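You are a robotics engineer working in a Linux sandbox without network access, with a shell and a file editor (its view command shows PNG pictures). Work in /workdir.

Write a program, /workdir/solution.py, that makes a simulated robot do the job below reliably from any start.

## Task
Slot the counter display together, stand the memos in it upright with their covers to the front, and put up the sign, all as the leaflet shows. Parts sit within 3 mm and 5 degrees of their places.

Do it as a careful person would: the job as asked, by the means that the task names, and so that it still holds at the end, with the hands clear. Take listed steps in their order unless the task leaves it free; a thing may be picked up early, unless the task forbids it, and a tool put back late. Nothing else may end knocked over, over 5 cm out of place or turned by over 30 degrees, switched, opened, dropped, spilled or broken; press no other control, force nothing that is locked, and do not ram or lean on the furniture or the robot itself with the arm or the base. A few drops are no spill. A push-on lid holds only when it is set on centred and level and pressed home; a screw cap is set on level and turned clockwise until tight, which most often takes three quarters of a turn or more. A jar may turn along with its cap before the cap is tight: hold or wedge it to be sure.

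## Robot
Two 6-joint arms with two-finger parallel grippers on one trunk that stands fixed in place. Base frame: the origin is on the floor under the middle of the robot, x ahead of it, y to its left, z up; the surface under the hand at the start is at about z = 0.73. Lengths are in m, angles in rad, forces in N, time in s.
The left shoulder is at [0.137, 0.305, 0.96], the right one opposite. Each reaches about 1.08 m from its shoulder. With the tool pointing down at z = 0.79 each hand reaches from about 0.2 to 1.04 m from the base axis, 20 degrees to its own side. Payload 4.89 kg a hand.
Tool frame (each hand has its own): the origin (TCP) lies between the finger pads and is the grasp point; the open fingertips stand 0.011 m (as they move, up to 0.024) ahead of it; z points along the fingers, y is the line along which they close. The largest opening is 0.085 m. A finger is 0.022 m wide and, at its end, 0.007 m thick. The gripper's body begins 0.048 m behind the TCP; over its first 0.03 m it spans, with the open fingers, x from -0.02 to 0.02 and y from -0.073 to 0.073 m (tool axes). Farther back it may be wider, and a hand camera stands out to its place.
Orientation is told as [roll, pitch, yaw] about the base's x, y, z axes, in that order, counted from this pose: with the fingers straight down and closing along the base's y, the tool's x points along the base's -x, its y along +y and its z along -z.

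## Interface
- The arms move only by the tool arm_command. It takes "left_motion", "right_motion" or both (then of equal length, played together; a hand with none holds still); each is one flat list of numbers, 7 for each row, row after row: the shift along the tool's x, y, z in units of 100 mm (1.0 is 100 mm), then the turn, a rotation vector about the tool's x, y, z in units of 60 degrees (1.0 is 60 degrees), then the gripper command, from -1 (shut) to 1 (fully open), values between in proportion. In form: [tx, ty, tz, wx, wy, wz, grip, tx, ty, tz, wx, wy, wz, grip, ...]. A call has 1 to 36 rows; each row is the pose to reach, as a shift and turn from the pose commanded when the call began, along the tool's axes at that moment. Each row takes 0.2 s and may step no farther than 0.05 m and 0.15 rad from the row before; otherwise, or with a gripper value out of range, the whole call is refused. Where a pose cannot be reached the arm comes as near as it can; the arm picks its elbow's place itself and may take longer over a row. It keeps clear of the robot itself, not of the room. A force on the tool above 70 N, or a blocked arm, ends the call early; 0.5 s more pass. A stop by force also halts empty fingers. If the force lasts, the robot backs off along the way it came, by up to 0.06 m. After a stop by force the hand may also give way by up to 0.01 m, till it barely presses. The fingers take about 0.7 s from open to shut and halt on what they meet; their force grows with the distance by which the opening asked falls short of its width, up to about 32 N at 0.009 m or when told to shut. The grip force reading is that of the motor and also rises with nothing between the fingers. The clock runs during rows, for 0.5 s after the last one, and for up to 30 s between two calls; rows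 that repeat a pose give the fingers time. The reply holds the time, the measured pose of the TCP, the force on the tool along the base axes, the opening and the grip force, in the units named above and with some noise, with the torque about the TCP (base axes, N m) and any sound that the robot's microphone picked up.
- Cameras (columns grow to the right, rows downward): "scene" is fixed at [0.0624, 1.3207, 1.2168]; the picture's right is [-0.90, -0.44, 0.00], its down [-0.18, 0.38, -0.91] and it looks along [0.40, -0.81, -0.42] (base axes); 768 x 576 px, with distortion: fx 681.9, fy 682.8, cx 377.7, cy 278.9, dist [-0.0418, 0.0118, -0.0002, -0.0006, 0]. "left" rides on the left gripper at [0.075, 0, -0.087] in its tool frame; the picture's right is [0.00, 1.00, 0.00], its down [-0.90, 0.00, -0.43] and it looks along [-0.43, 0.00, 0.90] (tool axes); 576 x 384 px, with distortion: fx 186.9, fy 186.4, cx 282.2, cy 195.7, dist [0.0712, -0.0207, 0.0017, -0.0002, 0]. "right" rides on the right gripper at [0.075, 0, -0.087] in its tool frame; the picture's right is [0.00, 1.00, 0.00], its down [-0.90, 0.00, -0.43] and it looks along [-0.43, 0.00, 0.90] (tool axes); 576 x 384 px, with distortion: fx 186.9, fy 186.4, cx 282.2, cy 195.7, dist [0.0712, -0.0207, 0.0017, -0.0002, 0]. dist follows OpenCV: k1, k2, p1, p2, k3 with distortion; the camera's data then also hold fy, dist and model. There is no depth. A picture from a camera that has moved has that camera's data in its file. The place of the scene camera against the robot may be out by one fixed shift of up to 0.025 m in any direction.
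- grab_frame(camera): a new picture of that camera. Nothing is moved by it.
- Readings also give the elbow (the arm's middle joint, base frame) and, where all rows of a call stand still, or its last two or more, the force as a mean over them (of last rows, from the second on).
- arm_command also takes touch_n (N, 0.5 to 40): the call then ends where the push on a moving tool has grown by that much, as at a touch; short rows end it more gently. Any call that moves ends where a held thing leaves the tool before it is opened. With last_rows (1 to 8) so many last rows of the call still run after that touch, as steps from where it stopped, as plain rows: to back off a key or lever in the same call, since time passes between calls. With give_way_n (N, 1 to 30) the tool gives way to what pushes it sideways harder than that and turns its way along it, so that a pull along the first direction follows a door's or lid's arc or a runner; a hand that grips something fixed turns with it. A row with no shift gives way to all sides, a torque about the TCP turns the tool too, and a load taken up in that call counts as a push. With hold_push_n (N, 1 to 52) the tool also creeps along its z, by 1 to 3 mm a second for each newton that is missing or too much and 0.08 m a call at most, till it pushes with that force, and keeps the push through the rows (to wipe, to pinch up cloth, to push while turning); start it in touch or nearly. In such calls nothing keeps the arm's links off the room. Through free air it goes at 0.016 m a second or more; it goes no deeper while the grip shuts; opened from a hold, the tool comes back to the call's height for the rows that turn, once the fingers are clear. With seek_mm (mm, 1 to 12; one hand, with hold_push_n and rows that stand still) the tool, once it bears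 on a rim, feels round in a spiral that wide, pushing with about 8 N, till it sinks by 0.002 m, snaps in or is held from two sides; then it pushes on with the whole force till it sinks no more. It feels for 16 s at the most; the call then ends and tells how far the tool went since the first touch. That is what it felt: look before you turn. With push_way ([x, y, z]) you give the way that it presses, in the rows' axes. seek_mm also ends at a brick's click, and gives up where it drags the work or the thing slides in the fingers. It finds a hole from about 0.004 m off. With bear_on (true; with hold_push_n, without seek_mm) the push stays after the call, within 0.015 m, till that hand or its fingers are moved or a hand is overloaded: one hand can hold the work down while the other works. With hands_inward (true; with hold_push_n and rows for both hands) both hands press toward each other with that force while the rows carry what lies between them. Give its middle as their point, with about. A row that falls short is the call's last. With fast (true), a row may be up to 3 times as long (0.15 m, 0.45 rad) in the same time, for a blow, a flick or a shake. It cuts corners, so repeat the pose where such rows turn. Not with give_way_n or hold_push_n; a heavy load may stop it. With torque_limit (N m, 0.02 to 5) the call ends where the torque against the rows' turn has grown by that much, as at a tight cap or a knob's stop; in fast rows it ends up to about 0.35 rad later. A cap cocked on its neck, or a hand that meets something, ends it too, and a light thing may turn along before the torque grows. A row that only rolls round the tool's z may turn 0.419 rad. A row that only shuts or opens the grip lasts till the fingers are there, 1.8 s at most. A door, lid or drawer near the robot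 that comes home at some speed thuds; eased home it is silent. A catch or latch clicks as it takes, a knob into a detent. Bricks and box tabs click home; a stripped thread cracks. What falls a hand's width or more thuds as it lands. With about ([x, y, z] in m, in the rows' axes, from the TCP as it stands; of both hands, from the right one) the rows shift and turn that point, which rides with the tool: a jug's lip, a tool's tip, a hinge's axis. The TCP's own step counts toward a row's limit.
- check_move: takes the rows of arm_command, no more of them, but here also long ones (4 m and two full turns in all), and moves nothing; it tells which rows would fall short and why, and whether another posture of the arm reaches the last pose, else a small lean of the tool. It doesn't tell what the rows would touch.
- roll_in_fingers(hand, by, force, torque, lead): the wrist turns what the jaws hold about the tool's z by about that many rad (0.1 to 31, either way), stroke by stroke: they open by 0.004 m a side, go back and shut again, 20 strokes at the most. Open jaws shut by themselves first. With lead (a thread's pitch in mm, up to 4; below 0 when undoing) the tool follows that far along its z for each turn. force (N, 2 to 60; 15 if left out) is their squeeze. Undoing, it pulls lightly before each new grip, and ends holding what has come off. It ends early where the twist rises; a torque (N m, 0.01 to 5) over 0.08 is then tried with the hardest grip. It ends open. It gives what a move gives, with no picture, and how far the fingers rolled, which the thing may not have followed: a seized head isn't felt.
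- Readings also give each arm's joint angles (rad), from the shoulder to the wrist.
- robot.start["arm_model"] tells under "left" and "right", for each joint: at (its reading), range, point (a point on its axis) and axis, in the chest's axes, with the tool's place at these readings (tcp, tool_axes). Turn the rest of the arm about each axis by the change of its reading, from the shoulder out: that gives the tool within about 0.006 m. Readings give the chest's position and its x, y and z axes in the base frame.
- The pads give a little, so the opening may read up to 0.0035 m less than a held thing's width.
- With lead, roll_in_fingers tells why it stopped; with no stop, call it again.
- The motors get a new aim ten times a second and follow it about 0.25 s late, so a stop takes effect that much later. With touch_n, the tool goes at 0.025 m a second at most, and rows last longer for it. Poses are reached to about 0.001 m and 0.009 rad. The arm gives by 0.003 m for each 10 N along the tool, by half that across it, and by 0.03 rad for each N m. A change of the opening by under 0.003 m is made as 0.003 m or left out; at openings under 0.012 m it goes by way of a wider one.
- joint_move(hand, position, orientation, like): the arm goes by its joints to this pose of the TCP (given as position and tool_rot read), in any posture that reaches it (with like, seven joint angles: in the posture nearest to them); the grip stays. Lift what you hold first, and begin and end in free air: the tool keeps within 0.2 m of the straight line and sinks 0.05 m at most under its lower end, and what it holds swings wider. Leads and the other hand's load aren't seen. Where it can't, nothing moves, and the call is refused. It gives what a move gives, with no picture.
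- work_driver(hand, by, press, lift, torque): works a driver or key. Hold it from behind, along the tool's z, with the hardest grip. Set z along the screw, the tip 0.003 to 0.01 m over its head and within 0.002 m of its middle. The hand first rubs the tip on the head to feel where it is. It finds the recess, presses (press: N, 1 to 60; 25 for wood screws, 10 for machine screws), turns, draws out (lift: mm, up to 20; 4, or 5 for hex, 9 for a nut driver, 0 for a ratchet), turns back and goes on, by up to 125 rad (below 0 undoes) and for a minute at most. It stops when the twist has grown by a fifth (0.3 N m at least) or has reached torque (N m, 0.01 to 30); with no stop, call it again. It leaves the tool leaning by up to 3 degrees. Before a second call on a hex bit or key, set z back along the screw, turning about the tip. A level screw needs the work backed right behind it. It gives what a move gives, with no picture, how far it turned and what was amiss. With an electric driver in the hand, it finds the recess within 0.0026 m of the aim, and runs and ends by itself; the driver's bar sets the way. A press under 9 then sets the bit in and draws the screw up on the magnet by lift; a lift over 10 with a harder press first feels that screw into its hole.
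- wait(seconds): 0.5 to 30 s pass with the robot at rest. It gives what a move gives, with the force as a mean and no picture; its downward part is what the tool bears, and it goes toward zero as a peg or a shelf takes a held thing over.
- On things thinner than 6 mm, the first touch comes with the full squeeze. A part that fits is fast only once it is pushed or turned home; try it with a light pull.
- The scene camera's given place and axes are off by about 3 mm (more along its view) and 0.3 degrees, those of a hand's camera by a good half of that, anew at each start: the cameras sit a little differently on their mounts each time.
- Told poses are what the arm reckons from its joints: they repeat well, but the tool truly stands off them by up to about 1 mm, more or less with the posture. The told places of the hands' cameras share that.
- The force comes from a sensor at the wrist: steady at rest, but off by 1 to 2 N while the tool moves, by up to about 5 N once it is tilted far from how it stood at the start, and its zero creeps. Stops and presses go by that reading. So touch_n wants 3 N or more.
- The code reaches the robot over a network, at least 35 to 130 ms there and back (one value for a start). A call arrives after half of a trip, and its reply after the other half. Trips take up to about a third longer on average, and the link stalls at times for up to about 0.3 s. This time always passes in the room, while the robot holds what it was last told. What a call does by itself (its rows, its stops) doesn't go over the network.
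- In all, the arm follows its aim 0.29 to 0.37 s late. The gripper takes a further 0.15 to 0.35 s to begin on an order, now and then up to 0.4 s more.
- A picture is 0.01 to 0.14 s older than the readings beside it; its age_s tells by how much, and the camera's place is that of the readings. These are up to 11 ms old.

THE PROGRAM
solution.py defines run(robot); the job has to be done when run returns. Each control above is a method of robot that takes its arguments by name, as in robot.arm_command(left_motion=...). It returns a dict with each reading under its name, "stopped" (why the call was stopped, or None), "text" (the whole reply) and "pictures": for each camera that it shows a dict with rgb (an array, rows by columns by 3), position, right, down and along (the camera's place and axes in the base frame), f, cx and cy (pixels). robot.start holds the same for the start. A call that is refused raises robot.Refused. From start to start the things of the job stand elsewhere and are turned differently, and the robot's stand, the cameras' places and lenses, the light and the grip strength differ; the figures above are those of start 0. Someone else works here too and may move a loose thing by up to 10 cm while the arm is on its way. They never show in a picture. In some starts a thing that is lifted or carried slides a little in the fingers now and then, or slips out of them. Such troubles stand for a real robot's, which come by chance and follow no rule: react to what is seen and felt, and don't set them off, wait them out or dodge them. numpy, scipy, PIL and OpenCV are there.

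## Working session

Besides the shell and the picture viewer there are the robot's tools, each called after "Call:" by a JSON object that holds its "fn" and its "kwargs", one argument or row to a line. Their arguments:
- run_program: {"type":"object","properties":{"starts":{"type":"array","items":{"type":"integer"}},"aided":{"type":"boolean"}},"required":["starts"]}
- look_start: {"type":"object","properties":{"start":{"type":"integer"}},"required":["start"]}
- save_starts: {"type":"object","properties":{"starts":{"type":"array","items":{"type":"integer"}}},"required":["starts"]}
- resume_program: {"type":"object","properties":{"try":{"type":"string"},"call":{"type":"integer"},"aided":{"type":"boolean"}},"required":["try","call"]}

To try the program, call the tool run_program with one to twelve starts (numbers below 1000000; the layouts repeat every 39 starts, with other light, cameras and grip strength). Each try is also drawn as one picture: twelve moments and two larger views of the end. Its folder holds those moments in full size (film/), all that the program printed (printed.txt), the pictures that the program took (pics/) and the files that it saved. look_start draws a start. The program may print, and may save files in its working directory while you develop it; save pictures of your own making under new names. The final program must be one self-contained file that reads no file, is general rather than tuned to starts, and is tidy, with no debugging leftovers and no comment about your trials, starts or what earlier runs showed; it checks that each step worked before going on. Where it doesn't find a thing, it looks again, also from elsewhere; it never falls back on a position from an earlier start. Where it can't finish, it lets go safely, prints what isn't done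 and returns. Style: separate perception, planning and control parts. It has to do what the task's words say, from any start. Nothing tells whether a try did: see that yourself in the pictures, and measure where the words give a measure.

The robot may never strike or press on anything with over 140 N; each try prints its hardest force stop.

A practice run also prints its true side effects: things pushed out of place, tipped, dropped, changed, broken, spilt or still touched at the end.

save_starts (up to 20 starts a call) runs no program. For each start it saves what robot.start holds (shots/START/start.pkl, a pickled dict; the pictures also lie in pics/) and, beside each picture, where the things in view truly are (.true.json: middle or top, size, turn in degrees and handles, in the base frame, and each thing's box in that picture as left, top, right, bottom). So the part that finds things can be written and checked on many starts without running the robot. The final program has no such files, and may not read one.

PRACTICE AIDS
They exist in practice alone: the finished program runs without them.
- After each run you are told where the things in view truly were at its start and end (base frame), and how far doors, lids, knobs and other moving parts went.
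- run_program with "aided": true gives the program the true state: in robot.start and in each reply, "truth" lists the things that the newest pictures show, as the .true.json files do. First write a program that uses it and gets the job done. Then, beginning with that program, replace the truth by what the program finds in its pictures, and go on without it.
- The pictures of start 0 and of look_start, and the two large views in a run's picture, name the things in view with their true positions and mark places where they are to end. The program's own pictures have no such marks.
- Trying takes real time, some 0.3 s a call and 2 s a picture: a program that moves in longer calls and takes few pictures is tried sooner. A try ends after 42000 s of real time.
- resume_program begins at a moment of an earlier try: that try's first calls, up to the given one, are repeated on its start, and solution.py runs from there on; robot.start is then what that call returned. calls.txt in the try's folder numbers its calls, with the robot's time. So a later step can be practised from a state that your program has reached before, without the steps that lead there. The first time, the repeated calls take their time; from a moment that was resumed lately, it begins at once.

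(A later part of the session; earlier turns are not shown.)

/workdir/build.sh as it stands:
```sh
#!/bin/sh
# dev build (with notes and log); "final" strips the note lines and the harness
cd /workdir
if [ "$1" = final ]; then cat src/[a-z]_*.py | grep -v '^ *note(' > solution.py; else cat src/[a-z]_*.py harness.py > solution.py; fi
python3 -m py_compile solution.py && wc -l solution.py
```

```bash
cd /workdir && cat src/g_control.py harness.py
```

```text
# ======================================================================================
# Control
# ======================================================================================

ROW_SHIFT, ROW_TURN, MOST_ROWS = 0.04, 0.13, 36
THINNEST = 0.0008
RESTING, WORKING, WATCHING = "resting", "working", "watching"


class Trouble(Exception):
    """A move or a check did not go as planned."""


class Hand:
    """One arm: where it is told to be, where it reads itself to be, and what it holds."""

    def __init__(self, side, start):
        self.side = side
        self.arm = Arm(start["arm_model"][side], np.array(start["chest position"]))
        self.mount = Mount(spread(1.3, 1.3, 2.5, 0.18, 0.18, 0.18))
        self.frame = Body(None, np.eye(4))
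        self.load, self.duty = None, RESTING
        self.read(start)
        self.aim, self.asked = self.pose, self.opening

    @property
    def pose(self):
        return self.frame.local

    @property
    def joints(self):
        return self.arm.joints(self.pose)

    def read(self, reply):
        turn = Rotation.from_euler("xyz", reply[self.side + "_tool_rot"]).as_matrix() @ FINGERS_DOWN
        self.frame.local = pose(reply[self.side + "_position"], turn)
        self.opening = float(np.clip(reply[self.side + "_grip_width"], 0, WIDEST))
        self.force = np.array(reply[self.side + "_force"])

    def tool(self, loaded=True):
        """The gripper, with what it holds, in the tool frame."""
        load = [self.load.shape.boxes.at(self.load.local)] if loaded and self.load else []
        return Boxes.join([gripper_boxes(max(self.opening, self.asked)), *load])

    def pick(self):
        """How the hand holds its load."""
        return Pick(self, self.load, inv(self.load.local))

    def boxes(self, round_gripper, round_arm, at=None):
        """The gripper and the arm with these margins, where they are or at one or several tool poses."""
        at = self.pose if at is None else at
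        return Boxes.join([gripper_boxes(self.opening).grown(round_gripper).at(at),
                           self.arm.links(self.arm.joints(at)).grown(round_arm)])


class Rig:
    """The robot's controls: rows of poses, the grip and the cameras."""

    def __init__(self, robot):
        self.robot = robot
        self.hands = [Hand(side, robot.start) for side in ("left", "right")]
        self.scene_mount = Mount(spread(15, 15, 15, 0.4, 0.4, 0.4))
        self.calibrated = False
        self.dither = np.random.default_rng(0)

    def other(self, hand):
        return self.hands[hand is self.hands[0]]

    def view(self, hand, picture, firm=False):
        """A picture from a hand's camera, or with no hand from the scene camera."""
        mount = hand.mount if hand else self.scene_mount
        if self.calibrated:
            play = spread(0.5, 0.3, 0.3, 0.04, 0.04, 0.04) if firm else spread(1.3, 1.3, 1.3, *[0.1 if hand else 0.03] * 3)
            mount = Mount(play, mount.local, firm)
        boxes = [gripper_boxes(h.opening, with_camera=False).at(h.pose).grown(0.0007) if h is hand
                 else h.boxes(0.0015, 0.006) for h in self.hands]
        return View(picture, mount, Boxes.join(boxes))

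    def look(self, hand=None, firm=False):
        camera = hand.side if hand else "scene"
        return self.view(hand, self.robot.grab_frame(camera=camera)["pictures"][camera], firm)

    def follow(self, hand, poses, opening=None, **options):
        """Lead the tool through the poses, one row each. Returns why it was stopped, if it was."""
        hand.asked = hand.asked if opening is None else opening
        grip = float(np.clip(2 * hand.asked / WIDEST - 1, -1, 1))
        for first in range(0, len(poses), MOST_ROWS):
            batch = poses[first:first + MOST_ROWS]
            steps = [twist(inv(hand.aim) @ T) for T in batch]
            rows = [float(v) for s in steps for v in (*s[:3] / 0.1, *s[3:] / (60 * DEG), grip)]
            reply = self.robot.arm_command(**{hand.side + "_motion": rows}, **options)
            for each in self.hands:
                each.read(reply)
            miss = twist(inv(hand.pose) @ batch[-1])
            astray = reply["stopped"] or norm(miss[:3]) > 0.004 or norm(miss[3:]) > 0.03
            hand.aim = hand.pose if astray else batch[-1]
            for each in self.hands:
                if each.load and each.opening < THINNEST:
                    raise Trouble(f"the {each.load.shape.name} has left the fingers")
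            if reply["stopped"]:
                note('stopped', reply["stopped"], hand.force)
                return reply["stopped"]
        return None

    def go(self, hand, goal, step=ROW_SHIFT, **options):
        """Move the tool straight to a pose."""
        return self.follow(hand, line(hand.aim, goal, step, ROW_TURN), **options)

    def swing(self, hand, postures, **options):
        """Move the arm through joint postures."""
        poses = []
        for a, b in zip([hand.arm.joints(hand.aim)] + postures, postures):
            fine = hand.arm.tool(np.linspace(a, b, 41))
            steps = np.array([twist(D) for D in inv(fine[:-1]) @ fine[1:]])
            rows = 40 * max(norm(steps[:, :3], axis=1).max() / ROW_SHIFT, norm(steps[:, 3:], axis=1).max() / ROW_TURN)
            poses += list(hand.arm.tool(np.linspace(a, b, int(rows) + 2)[1:]))
        return self.follow(hand, poses, **options)

    def grip(self, hand, opening):
        """Open or shut the fingers where the hand is."""
        self.follow(hand, [hand.aim] * 4, opening)

    def settle(self, hand, goal, misfit, tries=8):
        """Bring the tool so near a pose that the misfit of its reading is under 1.

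        The arm comes to rest on a coarse grid of poses, so the aim is varied a little from try to try.
        """
        self.go(hand, goal, 0.02)
        bias = np.zeros(6)
        for k in range(tries):
            if misfit(hand.pose) < 1 + 0.15 * k:
                break
            bias += 0.5 * twist(inv(hand.pose) @ goal)
            self.go(hand, goal @ untwist(bias + self.dither.uniform(-1, 1, 6) * spread(0.7, 0.3, 0, 0.15, 0.1, 0.1)))
        note('settle', k, misfit(hand.pose))

    def lower(self, hand, depth, touch):
        """Let the tool slowly straight down until it meets something. Returns whether it did."""
        return bool(self.go(hand, shifted(hand.aim, -depth * UP), 0.0015, touch_n=touch))


import pickle as _pickle, traceback as _tb, time as _time
_run = run
class _Logged:
    def __init__(s, robot):
        s._r = robot; s.log = []; s.Refused = robot.Refused; s.start = robot.start; s._add('start', {}, robot.start)
    def _add(s, name, kw, r):
        r = dict(r)
        if r.get('pictures'): r['pictures'] = {c: {k: v for k, v in p.items() if k != 'rgb'} for c, p in r['pictures'].items()}
        s.log.append((name, kw, r))
    def __getattr__(s, name):
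        def call(**kw):
            r = getattr(s._r, name)(**kw); s._add(name, kw, r); return r
        return call
_NOTES = []
def note(*a):
    _NOTES.append(f'[{len(_ROBOT.log)-1}] ' + ' '.join(np.array2string(x, precision=2, suppress_small=True, max_line_width=200) if isinstance(x, np.ndarray) else f'{x:.2f}' if isinstance(x, float) else str(x) for x in a))
def run(robot):
    global _ROBOT
    _ROBOT = _Logged(robot); t = _time.time()
    try: _run(_ROBOT)
    except Exception: print(_tb.format_exc()[-700:])
    finally:
        note('real', _time.time() - t, 'cpu', _time.process_time())
        _pickle.dump(_ROBOT.log, open('log.pkl', 'wb')); open('notes.txt', 'w').write('\n'.join(_NOTES) + '\n')
def mm(T): t = twist(T); return np.r_[t[:3] * 1000, t[3:] / DEG]
```

```bash
cd /workdir && cat src/h_job.py
```

```text
class Lookout:
    """Moves the arms about the room, and keeps the scene up to date with their cameras."""

    SCANS = ((("right", 0.42, -0.28, 5), ("right", 0.62, -0.14, 15), ("right", 0.42, 0.06, 5),
              ("left", 0.36, 0.58, 5), ("left", 0.54, 0.60, 0), ("left", 0.64, 0.20, 20), ("left", 0.45, 0.28, 0)),
             (("left", 0.56, 0.42, 10), ("left", 0.42, 0.72, 0), ("left", 0.70, 0.26, 10), ("left", 0.32, 0.40, 15),
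              ("right", 0.56, 0.04, 10), ("right", 0.62, -0.32, 0)))
    HIGH = 1.16

    def __init__(self, robot):
        self.rig, self.scene = Rig(robot), Scene()
        self.planner = Planner(self.scene, self.rig.hands)

    def take_route(self, hand, route, duty):
        if route is None:
            raise Trouble("there is no free way for the arm")
        hand.duty = WORKING
        if self.rig.swing(hand, route):
            raise Trouble("the arm was stopped on its way")
        hand.duty = duty

    def move(self, hand, goal):
        self.take_route(hand, self.planner.route(hand, goal), WORKING)

    def park(self, hand):
        if hand.duty is not RESTING:
            self.take_route(hand, self.planner.route(hand, self.planner.rest(hand)), RESTING)

    def travel(self, hand, goal):
        """Take a hand to a pose, with the other one out of the way unless it holds something."""
        if not self.rig.other(hand).load:
            self.park(self.rig.other(hand))
        self.move(hand, goal)

    def post_watcher(self, worker, part, poses, tools):
        """Have the other hand's camera watch a part from the side, if it can."""
        helper = self.rig.other(worker)
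        if helper.duty is not WATCHING:
            helper.asked = WIDEST
            route = self.planner.watch_route(worker, part, poses, tools)
            note('watcher', route and mm(inv(poses[-1]) @ helper.arm.tool(route[-1]) @ pose(CAMERA_PLACE))[:3])
            if route:
                self.take_route(helper, route, WATCHING)

    def pictures(self, worker):
        """Views of the work from the hand that does it, from the one that watches and from the scene camera."""
        watchers = [hand for hand in self.rig.hands if hand.duty is WATCHING]
        return [self.rig.look(worker, firm=True)] + [self.rig.look(camera) for camera in watchers + [None]]

    def look_from(self, points, toward, distance=0.3):
        found = self.planner.overview(points, toward, distance)
        if found is None:
            return []
        self.travel(*found)
        return [self.rig.look(found[0])]

    def look_round(self, root):
        """Close views of a stand from its front and from its back."""
        points = Boxes.join(b.boxes for b in self.scene.group(root)).corners()
        return [view for toward in ((0.15, -0.6, 1), (-0.15, 0.6, 1))
                for view in self.look_from(points, root.pose[:3, :3] @ toward)]

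    def scan(self):
        """Find the stands from high above. Returns the views."""
        rig, hands = self.rig, {hand.side: hand for hand in self.rig.hands}
        views = [rig.view(hand, rig.robot.start["pictures"][hand.side]) for hand in rig.hands]
        for hand in rig.hands:
            rig.go(hand, shifted(hand.aim, (self.HIGH - hand.aim[2, 3]) * UP))
        for hand in rig.hands[::-1]:
            rig.swing(hand, [hand.arm.joints(self.planner.rest(hand))])
        for scan in self.SCANS:
            for side, x, y, tilt in scan:
                self.travel(hands[side], pointing((x, y, self.HIGH), tilt=tilt * DEG))
                views.append(rig.look(hands[side]))
            if self.scene.discover(views):
                return views
        raise Trouble("not found: " + ", ".join(s.name for s in Scene.STANDS if s not in self.scene.stands))

    def survey(self):
        """Find everything, take a close look at the parts, and calibrate the cameras."""
        scene, far, close = self.scene, self.scan(), []
        scene.fit_all(far)
        for shape in (SHORT_RACK, LONG_RACK, UPRIGHT_RACK, BASE, RAIL_RACK):
            root = scene.stands[shape]
            views = self.look_round(root)
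            if not scene.track(views, root, spread(15, 6, 0, 0, 0, 2)):
                self.relocate(root)
                far, views = [], self.look_round(root)
            close += views
        scene.read_memos(close)
        scene.read_name_rail(close)
        scene.fit_all(far + close)
        note('mounts', *[mm(h.mount.local) for h in self.rig.hands], *scene.fitter.match(close, scene.bodies))
        for b in scene.stands.values(): note(b.shape.name, mm(b.local), *scene.fitter.match(close, [b]))
        for hand in self.rig.hands:
            self.park(hand)
        scene.align_camera(self.rig.look())
        self.rig.calibrated = True

    def relocate(self, root):
        """Find a stand that may have been moved, looking from one place after another. Returns whether it has."""
        before = root.pose
        views = [self.rig.look()] if self.rig.calibrated else []
        for k, toward in enumerate(((-0.3, 0.4, 1), (-0.3, -0.4, 1), (0.1, 0, 1), (-0.8, 0, 1))):
            views += self.look_from(root.boxes.corners(), toward, 0.42)
            if k and self.scene.find_again(views, root):
                self.scene.track(views, root)
                return norm(carry(root.pose @ inv(before), root.boxes.corners()) - root.boxes.corners(), axis=1).max() > 0.006
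        raise Trouble(f"the {root.shape.name} is not to be found")

    def confirm(self, views, root):
        """Bring a stand up to date. If the views do not show it, find it and have the step planned anew."""
        if not self.scene.track(views, root):
            moved = self.relocate(root)
            raise Trouble(f"the {root.shape.name} " + ("has been moved" if moved else "was hard to see"))

    def watch(self, views):
        """If the views do not show all stands where they were, find them and have the step planned anew."""
        for root, share in self.scene.out_of_place(views):
            if self.relocate(root):
                raise Trouble(f"the {root.shape.name} has been moved")
            self.scene.least_share[root.shape] = 0.8 * share
            raise Trouble(f"the {root.shape.name} was hard to see")


class Job(Lookout):
    """Works through the leaflet's steps: look, plan, move, check."""

    TRIES = 8
    HELD_PLAY = spread(1, 0.15, 1, 0.2, 0.7, 0.2)
    IN_PLANE = np.array([1, 0, 1, 0, 1, 0])
    NUDGES = ((0, 0), (0, 0), (0, 1), (0, -1), (1, 0), (-1, 0), (0, 0), (0, 2), (0, -2))

    def __init__(self, robot):
        super().__init__(robot)
        self.steps = leaflet_steps()
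        self.fallen = {}

    def holder(self):
        return next((hand for hand in self.rig.hands if hand.load), None)

    def close_on(self, pick, goal):
        """Bring the open fingers from near by over a part, and shut them on it."""
        rig, hand, part = self.rig, pick.hand, pick.part
        if rig.go(hand, goal, 0.01, touch_n=5):
            raise Trouble("the fingers met something")
        rig.settle(hand, goal, lambda tool: norm(twist(inv(goal) @ tool) / spread(3, 0.6, 3, 0.6, 1, 0.6)))
        rig.grip(hand, 0)
        note('gripped', hand.opening * 1000, hand.force, mm(inv(goal) @ hand.pose))
        if hand.opening < THINNEST:
            raise Trouble("the fingers shut on nothing")
        held = inv(pick.grasp) @ untwist(twist(pick.grasp @ inv(hand.pose) @ part.pose) * self.IN_PLANE)
        part.hand_to(hand.frame, self.HELD_PLAY)
        part.local = part.seat = held
        hand.load = part

    def approach(self, pick):
        """Bring a hand over the part that it is to take, and look. Returns the last view."""
        hand, part = pick.hand, pick.part
        root = part.lineage()[-1]
        hand.asked = HANDLING[part.shape].approach * MM
        self.travel(hand, self.planner.highest(hand, part.pose @ pick.grasp, 0.09))
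        views = self.pictures(hand)
        self.confirm(views[:1], root)
        self.watch(views)
        if self.rig.go(hand, shifted(part.pose @ pick.grasp, Planner.LIFT * UP), 0.02, touch_n=5):
            raise Trouble("the hand met something")
        view = self.rig.look(hand, firm=True)
        self.confirm([view], root)
        return view

    def take(self, pick, step, attempt):
        """Take a part out of its rack, or out of the display where it sits badly."""
        rig, scene, hand, part = self.rig, self.scene, pick.hand, pick.part
        found = part.local
        before = self.approach(pick)
        stand, seat, play = part.parent, part.seat, part.play
        others = [b for b in scene.group(stand) if b is not part]
        shown = scene.fitter.match([before], others)
        lean = twist(inv(seat) @ part.local)
        note('lean', lean / ([MM] * 3 + [DEG] * 3))
        goal = stand.pose @ seat @ untwist(lean * self.IN_PLANE) @ pick.grasp
        step.origin = stand, seat, play
        self.close_on(pick, goal)
        if part.shape is SIGN:
            # Leaning outward, the post wedges in its hole and lifts the light rack.
            rig.go(hand, part.pose @ pose((0, 0, 0.01), (0, (-1.5 - attempt % 2) * DEG - lean[4], 0))
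                   @ pose((0, 0, -0.01)) @ inv(part.local))
        rig.go(hand, shifted(hand.aim, (step.entry + 0.006 if stand.shape is BASE else Planner.LIFT) * UP), 0.008)
        still = scene.fitter.match([rig.look(hand, firm=True)], others)
        note('lifted', hand.force, *shown, *still)
        if still.share < 0.4 * shown.share and stand.shape is not BASE:
            rig.go(hand, goal, 0.005, touch_n=6)
            self.let_go(hand, stand, seat, play)
            raise Trouble(f"the {stand.shape.name} came along")

    def let_go(self, hand, stand, seat, play):
        """Leave the held part in a seat of a stand, and draw the hand up."""
        part, hand.load = hand.load, None
        part.parent, part.local, part.seat, part.play = stand, seat, seat, play
        self.rig.grip(hand, HANDLING[part.shape].release * MM)
        self.rig.go(hand, self.planner.highest(hand, hand.aim, 0.04), 0.012)

    def find_load(self, views, hand):
        """Find how the part now sits in the fingers. Returns how far it has slid or turned there."""
        part, span = hand.load, spread(10, 0, 14, 0, 8, 0)
        before, pivot = part.boxes.corners(), pose(inv(part.local)[:3, 3])
        if self.scene.locate(views, part, span, pivot) < 0.45:
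            self.scene.locate(views, part, span, pivot, [pose(turn=turn * DEG * Y) for turn in (-45, -30, -15, 15, 30, 45)])
        part.seat = part.local
        return norm(part.boxes.corners() - before, axis=1).max()

    def hand_over(self, giver, step):
        """Pass the part to the other hand, which can bring it to its seat."""
        meeting = self.planner.meeting(giver.pick(), step)
        if meeting is None:
            raise Trouble("neither hand can bring the part to its seat")
        rig, (held_out, pick), part = self.rig, meeting, giver.load
        note('handover', mm(held_out), mm(pick.grasp))
        self.travel(giver, held_out)
        pick.hand.asked = HANDLING[part.shape].approach * MM
        self.travel(pick.hand, backed(part.pose @ pick.grasp, 0.05)[0])
        part.play = spread(1, 1, 1, 0.3, 0.7, 0.3)
        self.find_load(self.pictures(pick.hand), giver)
        rig.go(pick.hand, backed(part.pose @ pick.grasp, 0.035)[0])
        self.close_on(pick, part.pose @ pick.grasp)
        giver.load = None
        rig.grip(giver, HANDLING[part.shape].approach * MM)
        rig.go(giver, backed(giver.aim, 0.05)[0], 0.015)

    def sight(self, hand, clear):
        """Measure the held part against the display. Returns how far it has moved in the fingers.

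        Only while it is clear of the display is a stand searched for that is not where it was.
        """
        scene, base, views = self.scene, self.scene.stands[BASE], self.pictures(hand)
        if clear:
            self.confirm(views, base)
            self.watch(views)
        else:
            scene.track(views, base)
        moved = self.find_load(views, hand)
        doubts = scene.fit(views, scene.group(base) + [hand.load])
        note('held', moved * 1000, mm(inv(hand.load.seat) @ hand.load.local), doubts[hand.load] / ([MM] * 3 + [DEG] * 3))
        return moved

    def setting(self, hand, step):
        setting = self.planner.setting(hand.pick(), step)
        if setting is None:
            raise Trouble("the part cannot be brought to its seat as it is held")
        return setting

    def bring(self, hand, step):
        """Bring the part to just over its seat, with the other hand watching."""
        part, base = hand.load, self.scene.stands[BASE]
        seat = base.pose @ self.setting(hand, step).seat
        top = max(b.boxes.corners()[:, 2].max() for b in self.scene.group(base))
        self.travel(hand, self.planner.highest(hand, seat @ inv(part.local), top + 0.025 - seat[2, 3]))
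        poses = np.array([part.pose, *raised(seat, step.entry, 0)])
        self.post_watcher(hand, part, poses, poses @ inv(part.local))
        self.sight(hand, clear=True)
        over = base.pose @ self.setting(hand, step).seat @ step.way_in(step.entry + 0.006)
        if self.rig.go(hand, over @ inv(part.local), 0.01, touch_n=4):
            raise Trouble("the part met something over its seat")

    def insert(self, hand, step, setting, nudge):
        """Lower the part into its seat in two stages, with a look after each. Returns whether it got there."""
        rig, part, fit, base = self.rig, hand.load, FITS[step.shape], self.scene.stands[BASE]
        slack, points = np.array(fit.slack) * MM, part.shape.boxes.corners() * (1, 0, 0.5)
        aimed = base.pose @ setting.seat @ pose((*(1.5 * slack * nudge), 0)) @ step.way_in(step.entry + 0.004)

        def height():
            return carry(inv(base.pose @ setting.seat) @ part.pose, points[points[:, 2] == 0])[:, 2].max()

        rig.settle(hand, aimed @ inv(part.local),
                   lambda tool: (abs(carry(inv(aimed) @ tool @ part.local, points) - points)[:, :2] / slack).max())
        note('aimed', nudge, mm(inv(aimed) @ part.pose))
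        for goal in ((1 - fit.halt) * step.entry, setting.early or -0.004):
            while height() > max(goal, 0) + 0.002:
                start, seat = height(), base.pose @ setting.seat
                held = inv(seat @ step.way_in(start)) @ hand.aim
                way = np.linspace(start, goal, int((start - goal) / 0.0015) + 2)[1:]
                met = rig.follow(hand, [seat @ step.way_in(h) @ held for h in way], touch_n=fit.push)
                moved = self.sight(hand, clear=False)
                note('lowered', bool(met), height() * 1000, mm(inv(base.pose @ setting.seat) @ part.pose), hand.force)
                if moved > 0.003 or height() > start - 0.002:
                    return height() < fit.engaged * MM
        return True

    def withdraw(self, hand):
        """Lift a hand straight up until it, and what it holds, is clear of everything."""
        heights = np.arange(0, 0.13, 0.004)
        gaps = hand.tool().gaps_at(raised(hand.aim, *heights), self.scene.obstacles([hand.load]), 0.01)
        height = heights[gaps < 0.003].max(initial=0) + 0.008
        self.rig.go(hand, self.planner.highest(hand, hand.aim, height), 0.005)

    def press(self, part, x, force):
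        """Push a part home with the shut fingertips, near a spot along it. Returns the hand that did it."""
        found = self.planner.pressing(part, x)
        if found is None:
            raise Trouble("the part cannot be pressed home")
        hand, tool = found
        hand.asked = 0
        (self.move if hand.duty is WORKING else self.travel)(hand, shifted(tool, 0.025 * UP))
        self.rig.settle(hand, shifted(tool, 0.02 * UP), lambda now: norm((now - tool)[:2, 3]) / 0.001)
        met = self.rig.lower(hand, 0.02 + force * 0.0008, force)
        note('pressed', hand.side, mm(inv(part.parent.pose @ part.seat) @ tool), met, (hand.pose - tool)[2, 3] * 1000, hand.force)
        self.rig.go(hand, self.planner.highest(hand, tool, 0.025), 0.015)
        return hand

    def sits_well(self, views, part):
        """Whether the pictures show a part of the display in its seat."""
        corners = part.shape.boxes.corners()
        share = self.scene.locate(views, part, FITS[part.shape].search, pose(corners.mean(0)))
        off = carry(inv(part.seat) @ part.local, corners) - corners
        turn = norm(twist(inv(part.seat) @ part.local)[3:])
        note('sits', part.shape.name, share, off.mean(0) * 1000, off[:, 2].max() * 1000, mm(inv(part.seat) @ part.local)[3:])
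        return share > 0.35 and off[:, 2].max() < 0.002 and norm(off.mean(0)) < 0.003 and turn < 4 * DEG

    def check(self, hand, part):
        """Look at a part that a hand has left in the display. Returns whether it sits well."""
        self.post_watcher(hand, part, part.pose[None], hand.pose[None])
        views = self.pictures(hand)
        self.scene.track(views, part.parent)
        return self.sits_well(views, part)

    def set_in(self, hand, step, attempt):
        """Put the held part in its seat."""
        self.bring(hand, step)
        for nudge in self.NUDGES[3 * (attempt % 3):][:3]:
            self.sight(hand, clear=True)
            setting = self.setting(hand, step)
            if self.insert(hand, step, setting, nudge):
                self.let_go(hand, self.scene.stands[BASE], setting.seat, FITS[step.shape].play)
                return
            self.withdraw(hand)
        raise Trouble("the part does not go in")

    def press_home(self, part):
        """Press a rail down, then where it still stands highest, until it sits well."""
        x = 0
        for force in (12, 16, 22, 28):
            if self.check(self.press(part, x, force), part):
                return
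            ends = carry(inv(part.seat) @ part.local, [(-0.144, 0, 0), (0.144, 0, 0)])[:, 2].clip(0.0005)
            x = 0.11 * (ends[1] - ends[0]) / ends.sum()
        raise Trouble("the rail cannot be pressed home")

    def shift_base(self):
        """Slide the base a little where that brings its seats within easy reach."""
        base, rig = self.scene.stands[BASE], self.rig
        move = self.planner.base_move([step for step in self.steps if not step.done])
        if move is None:
            return
        (pick, goal), hand = move, move[0].hand
        note('shift', hand.side, mm(pick.grasp), mm(inv(base.pose) @ goal))
        self.approach(pick)
        self.close_on(pick, base.pose @ pick.grasp)
        rig.go(hand, shifted(hand.aim, 0.005 * UP))
        rig.go(hand, shifted(goal @ inv(base.local), 0.005 * UP), 0.008)
        rig.go(hand, goal @ inv(base.local), 0.002)
        self.let_go(hand, None, standing(*base.pose[:2, 3], TABLE_Z, heading(base.pose)), None)
        self.confirm(self.pictures(hand), base)

    def find_fallen(self, step):
        """Find a part that has slipped out of the fingers."""
        part, (stand, seat, play) = step.part, step.origin
        views = self.look_round(stand) + [self.rig.look()]
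        self.scene.track(views, stand)
        part.parent, part.local, part.seat, part.play = stand, seat, seat, play
        if self.scene.locate(views, part, spread(10, 0, 14, 0, 8, 0)) < 0.45:
            below = self.fallen[part][:3, 3] * (1, 1, 0) + TABLE_Z * UP + 0.15 * np.r_[np.eye(3)[:2], -np.eye(3)[:2]]
            for toward in ((-0.3, 0.4, 1), (-0.3, -0.4, 1), (0.3, 0, 1)): self.look_from(below, toward, 0.38)
            raise SystemError('dropped')
        self.scene.bodies.append(part)
        del self.fallen[part]

    def carry_out(self, step, attempt):
        """Go on with a step from wherever it stands."""
        base, rail = self.scene.stands[BASE], step.shape in (NAME_RAIL, RAIL)
        if step.part in self.fallen:
            self.find_fallen(step)
        if self.holder() is None and not (rail and step.part and step.part.parent is base):
            kind = step.shape, step.colour
            parts = [step.part] if step.part else [b for b in self.scene.unused() if (b.shape, b.colour) == kind]
            pick = self.planner.fetch(step, parts)
            if pick is None:
                raise Trouble("no hand can bring the part to its seat")
            note('==', step.name, pick.hand.side, mm(pick.grasp))
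            step.part = pick.part
            self.take(pick, step, attempt)
        if self.holder() and self.planner.setting(self.holder().pick(), step) is None:
            self.hand_over(self.holder(), step)
        hand = self.holder()
        if hand:
            self.set_in(hand, step, attempt)
        if rail:
            self.press_home(step.part)
        elif not self.check(hand, step.part):
            step.part.seat = step.part.local
            raise Trouble("the part does not sit in its place")
        step.done = True

    def recover(self):
        """Take note of a part that has been lost, and get the hands free of whatever they have run into."""
        for hand in self.rig.hands:
            if hand.load and hand.opening < THINNEST:
                note('DROP', hand.load.shape.name, mm(hand.load.pose)); self.rig.look(); self.rig.look(hand)
                self.fallen[hand.load] = hand.load.pose
                self.scene.bodies.remove(hand.load)
                hand.load = None
        for hand in self.rig.hands:
            if hand.duty is WORKING:
                if not hand.load:
                    self.rig.grip(hand, max(hand.asked, 0.016))
                self.withdraw(hand)

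    def insist(self, name, action):
        """Try something until it works. Returns whether it did."""
        for attempt in range(self.TRIES):
            try:
                if attempt:
                    self.recover()
                action(attempt)
                return True
            except Trouble as trouble:
                print(f"{name}: {trouble}")
                note('TROUBLE', name, trouble)
        return False

    def do(self):
        self.survey()
        self.insist("base", lambda attempt: self.shift_base())
        for step in self.steps:
            if not self.insist(step.name, lambda attempt: self.carry_out(step, attempt)):
                break
        base = self.scene.stands[BASE]
        views = self.look_round(base) + [self.rig.look()]
        self.scene.track(views, base)
        for step in self.steps:
            if step.done: self.sits_well(views, step.part)
        for hand in self.rig.hands:
            self.park(hand)
        left = [step.name for step in self.steps if not step.done]
        print("Not done: " + ", ".join(left) if left else "The display is complete.")


def run(robot):
    Job(robot).do()
```

```bash
cd /workdir && ./build.sh && cat nn.sh show.py && sed -n 1,80p dv.py
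```

```text
1990 solution.py
#!/bin/sh
# nn.sh folder from to : compact notes between two call numbers
awk -v a=$2 -v b=$3 '{n=substr($1,2)+0} n>=a && n<=b' runs/$1/notes.txt | grep -v -E "\] (${4:-track|settle|place|memo|stands|lean|held|stopped})" | sed 's/stopped in row.*tool/touch/; s/  */ /g; s/\[ /[/g' | cut -c1-${5:-150}
"""show.py folder call... : tile the pictures taken at these calls (nearest at or after)"""
from dv import *
rp=Replay('runs/'+sys.argv[1]); ims=[]
for a in sys.argv[2:]:
    k=int(a.rstrip('sh')); k=next(i for i in sorted(rp.index) if i>=k and (a[-1]!='s' or 'scene' in rp.index[i]) and (a[-1]!='h' or 'scene' not in rp.index[i]))
    im=cv2.imread(rp.index[k]); cv2.putText(im,str(k),(5,20),0,.7,(0,0,255),2); ims.append(im)
tile(ims,'v/a.jpg',W=1540 if len(ims)>1 else 768)
"""offline helpers"""
import glob,json,os,pickle,sys
import numpy as np,cv2
for f in sorted(glob.glob('/workdir/src/[a-z]_*.py')): exec(compile(open(f).read(),f,'exec'))
np.set_printoptions(precision=2,suppress=True,linewidth=170)
CAM_NOM=pose([0.075,0,-0.087],np.array([[0,1,0],[-0.9026,0,-0.4304],[-0.4304,0,0.9026]]).T)
def loadpic(f):
    f=f.replace('.png',''); d=json.load(open(f+'.json')); d['rgb']=cv2.imread(f+'.png')[...,::-1].copy(); return d
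def mkview(f,mount,opening=0.085):
    v=View(loadpic(f),mount,Boxes())
    if 'scene' not in f: v.robot_boxes=gripper_boxes(opening,False).at(v.told@inv(CAM_NOM)).grown(0.001)
    return v
def draw(view,fitter,bodies,scale=3,crop=True,gain=1.0,pad=15):
    im=cv2.resize(np.clip(view.rgb[...,::-1]*float(gain),0,255).astype(np.uint8),None,fx=scale,fy=scale,interpolation=cv2.INTER_CUBIC); px=[]
    for t in fitter.traces([view],bodies):
        t.look(2); o,w=t.nearest(0.8); px.append(t.pixels)
        for p,ww in zip(t.pixels,w):
            q=(p+0.5)*scale-0.5
            cv2.circle(im,(int(q[0]*16),int(q[1]*16)),14,(0,255,0) if ww>0.4 else (255,0,255),-1,cv2.LINE_AA,4)
    if crop and px:
        px=np.concatenate(px); a=np.maximum(px.min(0)-pad,0).astype(int)*scale; b=(px.max(0)+pad).astype(int)*scale
        im=im[int(a[1]):int(b[1]),int(a[0]):int(b[0])]
    return im
def tile(ims,out,W=1800):
    rows=[];cur=[];w=0
    for im in ims:
        if w+im.shape[1]>W and cur: rows.append(cur);cur=[];w=0
        cur.append(im[:,:W]);w+=im.shape[1]
    rows.append(cur); R=[]
    for r in rows:
        h=max(i.shape[0] for i in r); x=np.hstack([cv2.copyMakeBorder(i,0,h-i.shape[0],0,0,0) for i in r]); R.append(cv2.copyMakeBorder(x,0,0,0,W-x.shape[1],0))
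    cv2.imwrite(out,np.vstack(R),[1,90])
def mm(T): t=twist(T); return np.r_[t[:3]*1000,t[3:]/DEG]
def filled(rack):
    L=[]
    for sh,T in RACK_SEATS[rack.shape]:
        b=Body(sh,T,rack); b.seat=T; L.append(b)
    return L

class Replay:
    """a robot that plays back a logged try"""
    class Refused(Exception): pass
    def __init__(s,folder):
        s.folder=folder; s.log=pickle.load(open(folder+'/log.pkl','rb')); s.k=0
        s.files=[f for f in sorted(glob.glob(folder+'/pics/*.png')) if '/000_' not in f]; s.index={}
        n=0
        for k,(name,kw,r) in enumerate(s.log):
            if name=='grab_frame': s.index[k]=s.files[n] if n<len(s.files) else None; n+=1
        s.start=s.fill(0)
    def fill(s,k):
        r=dict(s.log[k][2])
        if r.get('pictures'): r['pictures']={c:{**p,'rgb':cv2.imread(s.index[k] if k else f'{s.folder}/pics/000_{c}.png')[...,::-1].copy()} for c,p in r['pictures'].items()}
        return r
    def __getattr__(s,name):
        def call(**kw):
            s.k+=1
            if s.k>=len(s.log): raise EOFError
            assert s.log[s.k][0]==name,(s.k,name,s.log[s.k][0])
            return s.fill(s.k)
        return call

def logged_views(folder,first=0,last=10**9):
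    """all views of a logged try: list of (call, camera, View), and the rig"""
    rp=Replay(folder); rig=Rig(rp); out=[]; H={h.side:h for h in rig.hands}
    for k,(name,kw,r) in enumerate(rp.log):
        if k>last: break
        if 'left_position' in r:
            for h in rig.hands: h.read(r)
        if r.get('pictures') and k>=first:
            for c,p in rp.fill(k)['pictures'].items(): out.append((k,c,rig.view(H.get(c),p)))
    return out,rig
def onplane(v,px,z):
    K=np.array([[v.focal[0],0,v.centre[0]],[0,v.focal[1],v.centre[1]],[0,0,1]])
    d=v.pose[:3,:3]@np.r_[cv2.undistortPoints(np.array([[px]],float),K,v.dist)[0,0],1]; return v.pose[:3,3]+d*(z-v.pose[2,3])/d[2]
def truth_world(i):
    """approximate poses (x,y,yaw) of base and racks from the truth of shots/i (short rack: 3 of its memos only)"""
    from tr import things
    T=things(i%39); W={}
    def of(n): return [t for t in T if t['name']==n]
    def st(c,yaw): return standing(c[0],c[1],.73,yaw*DEG)
```

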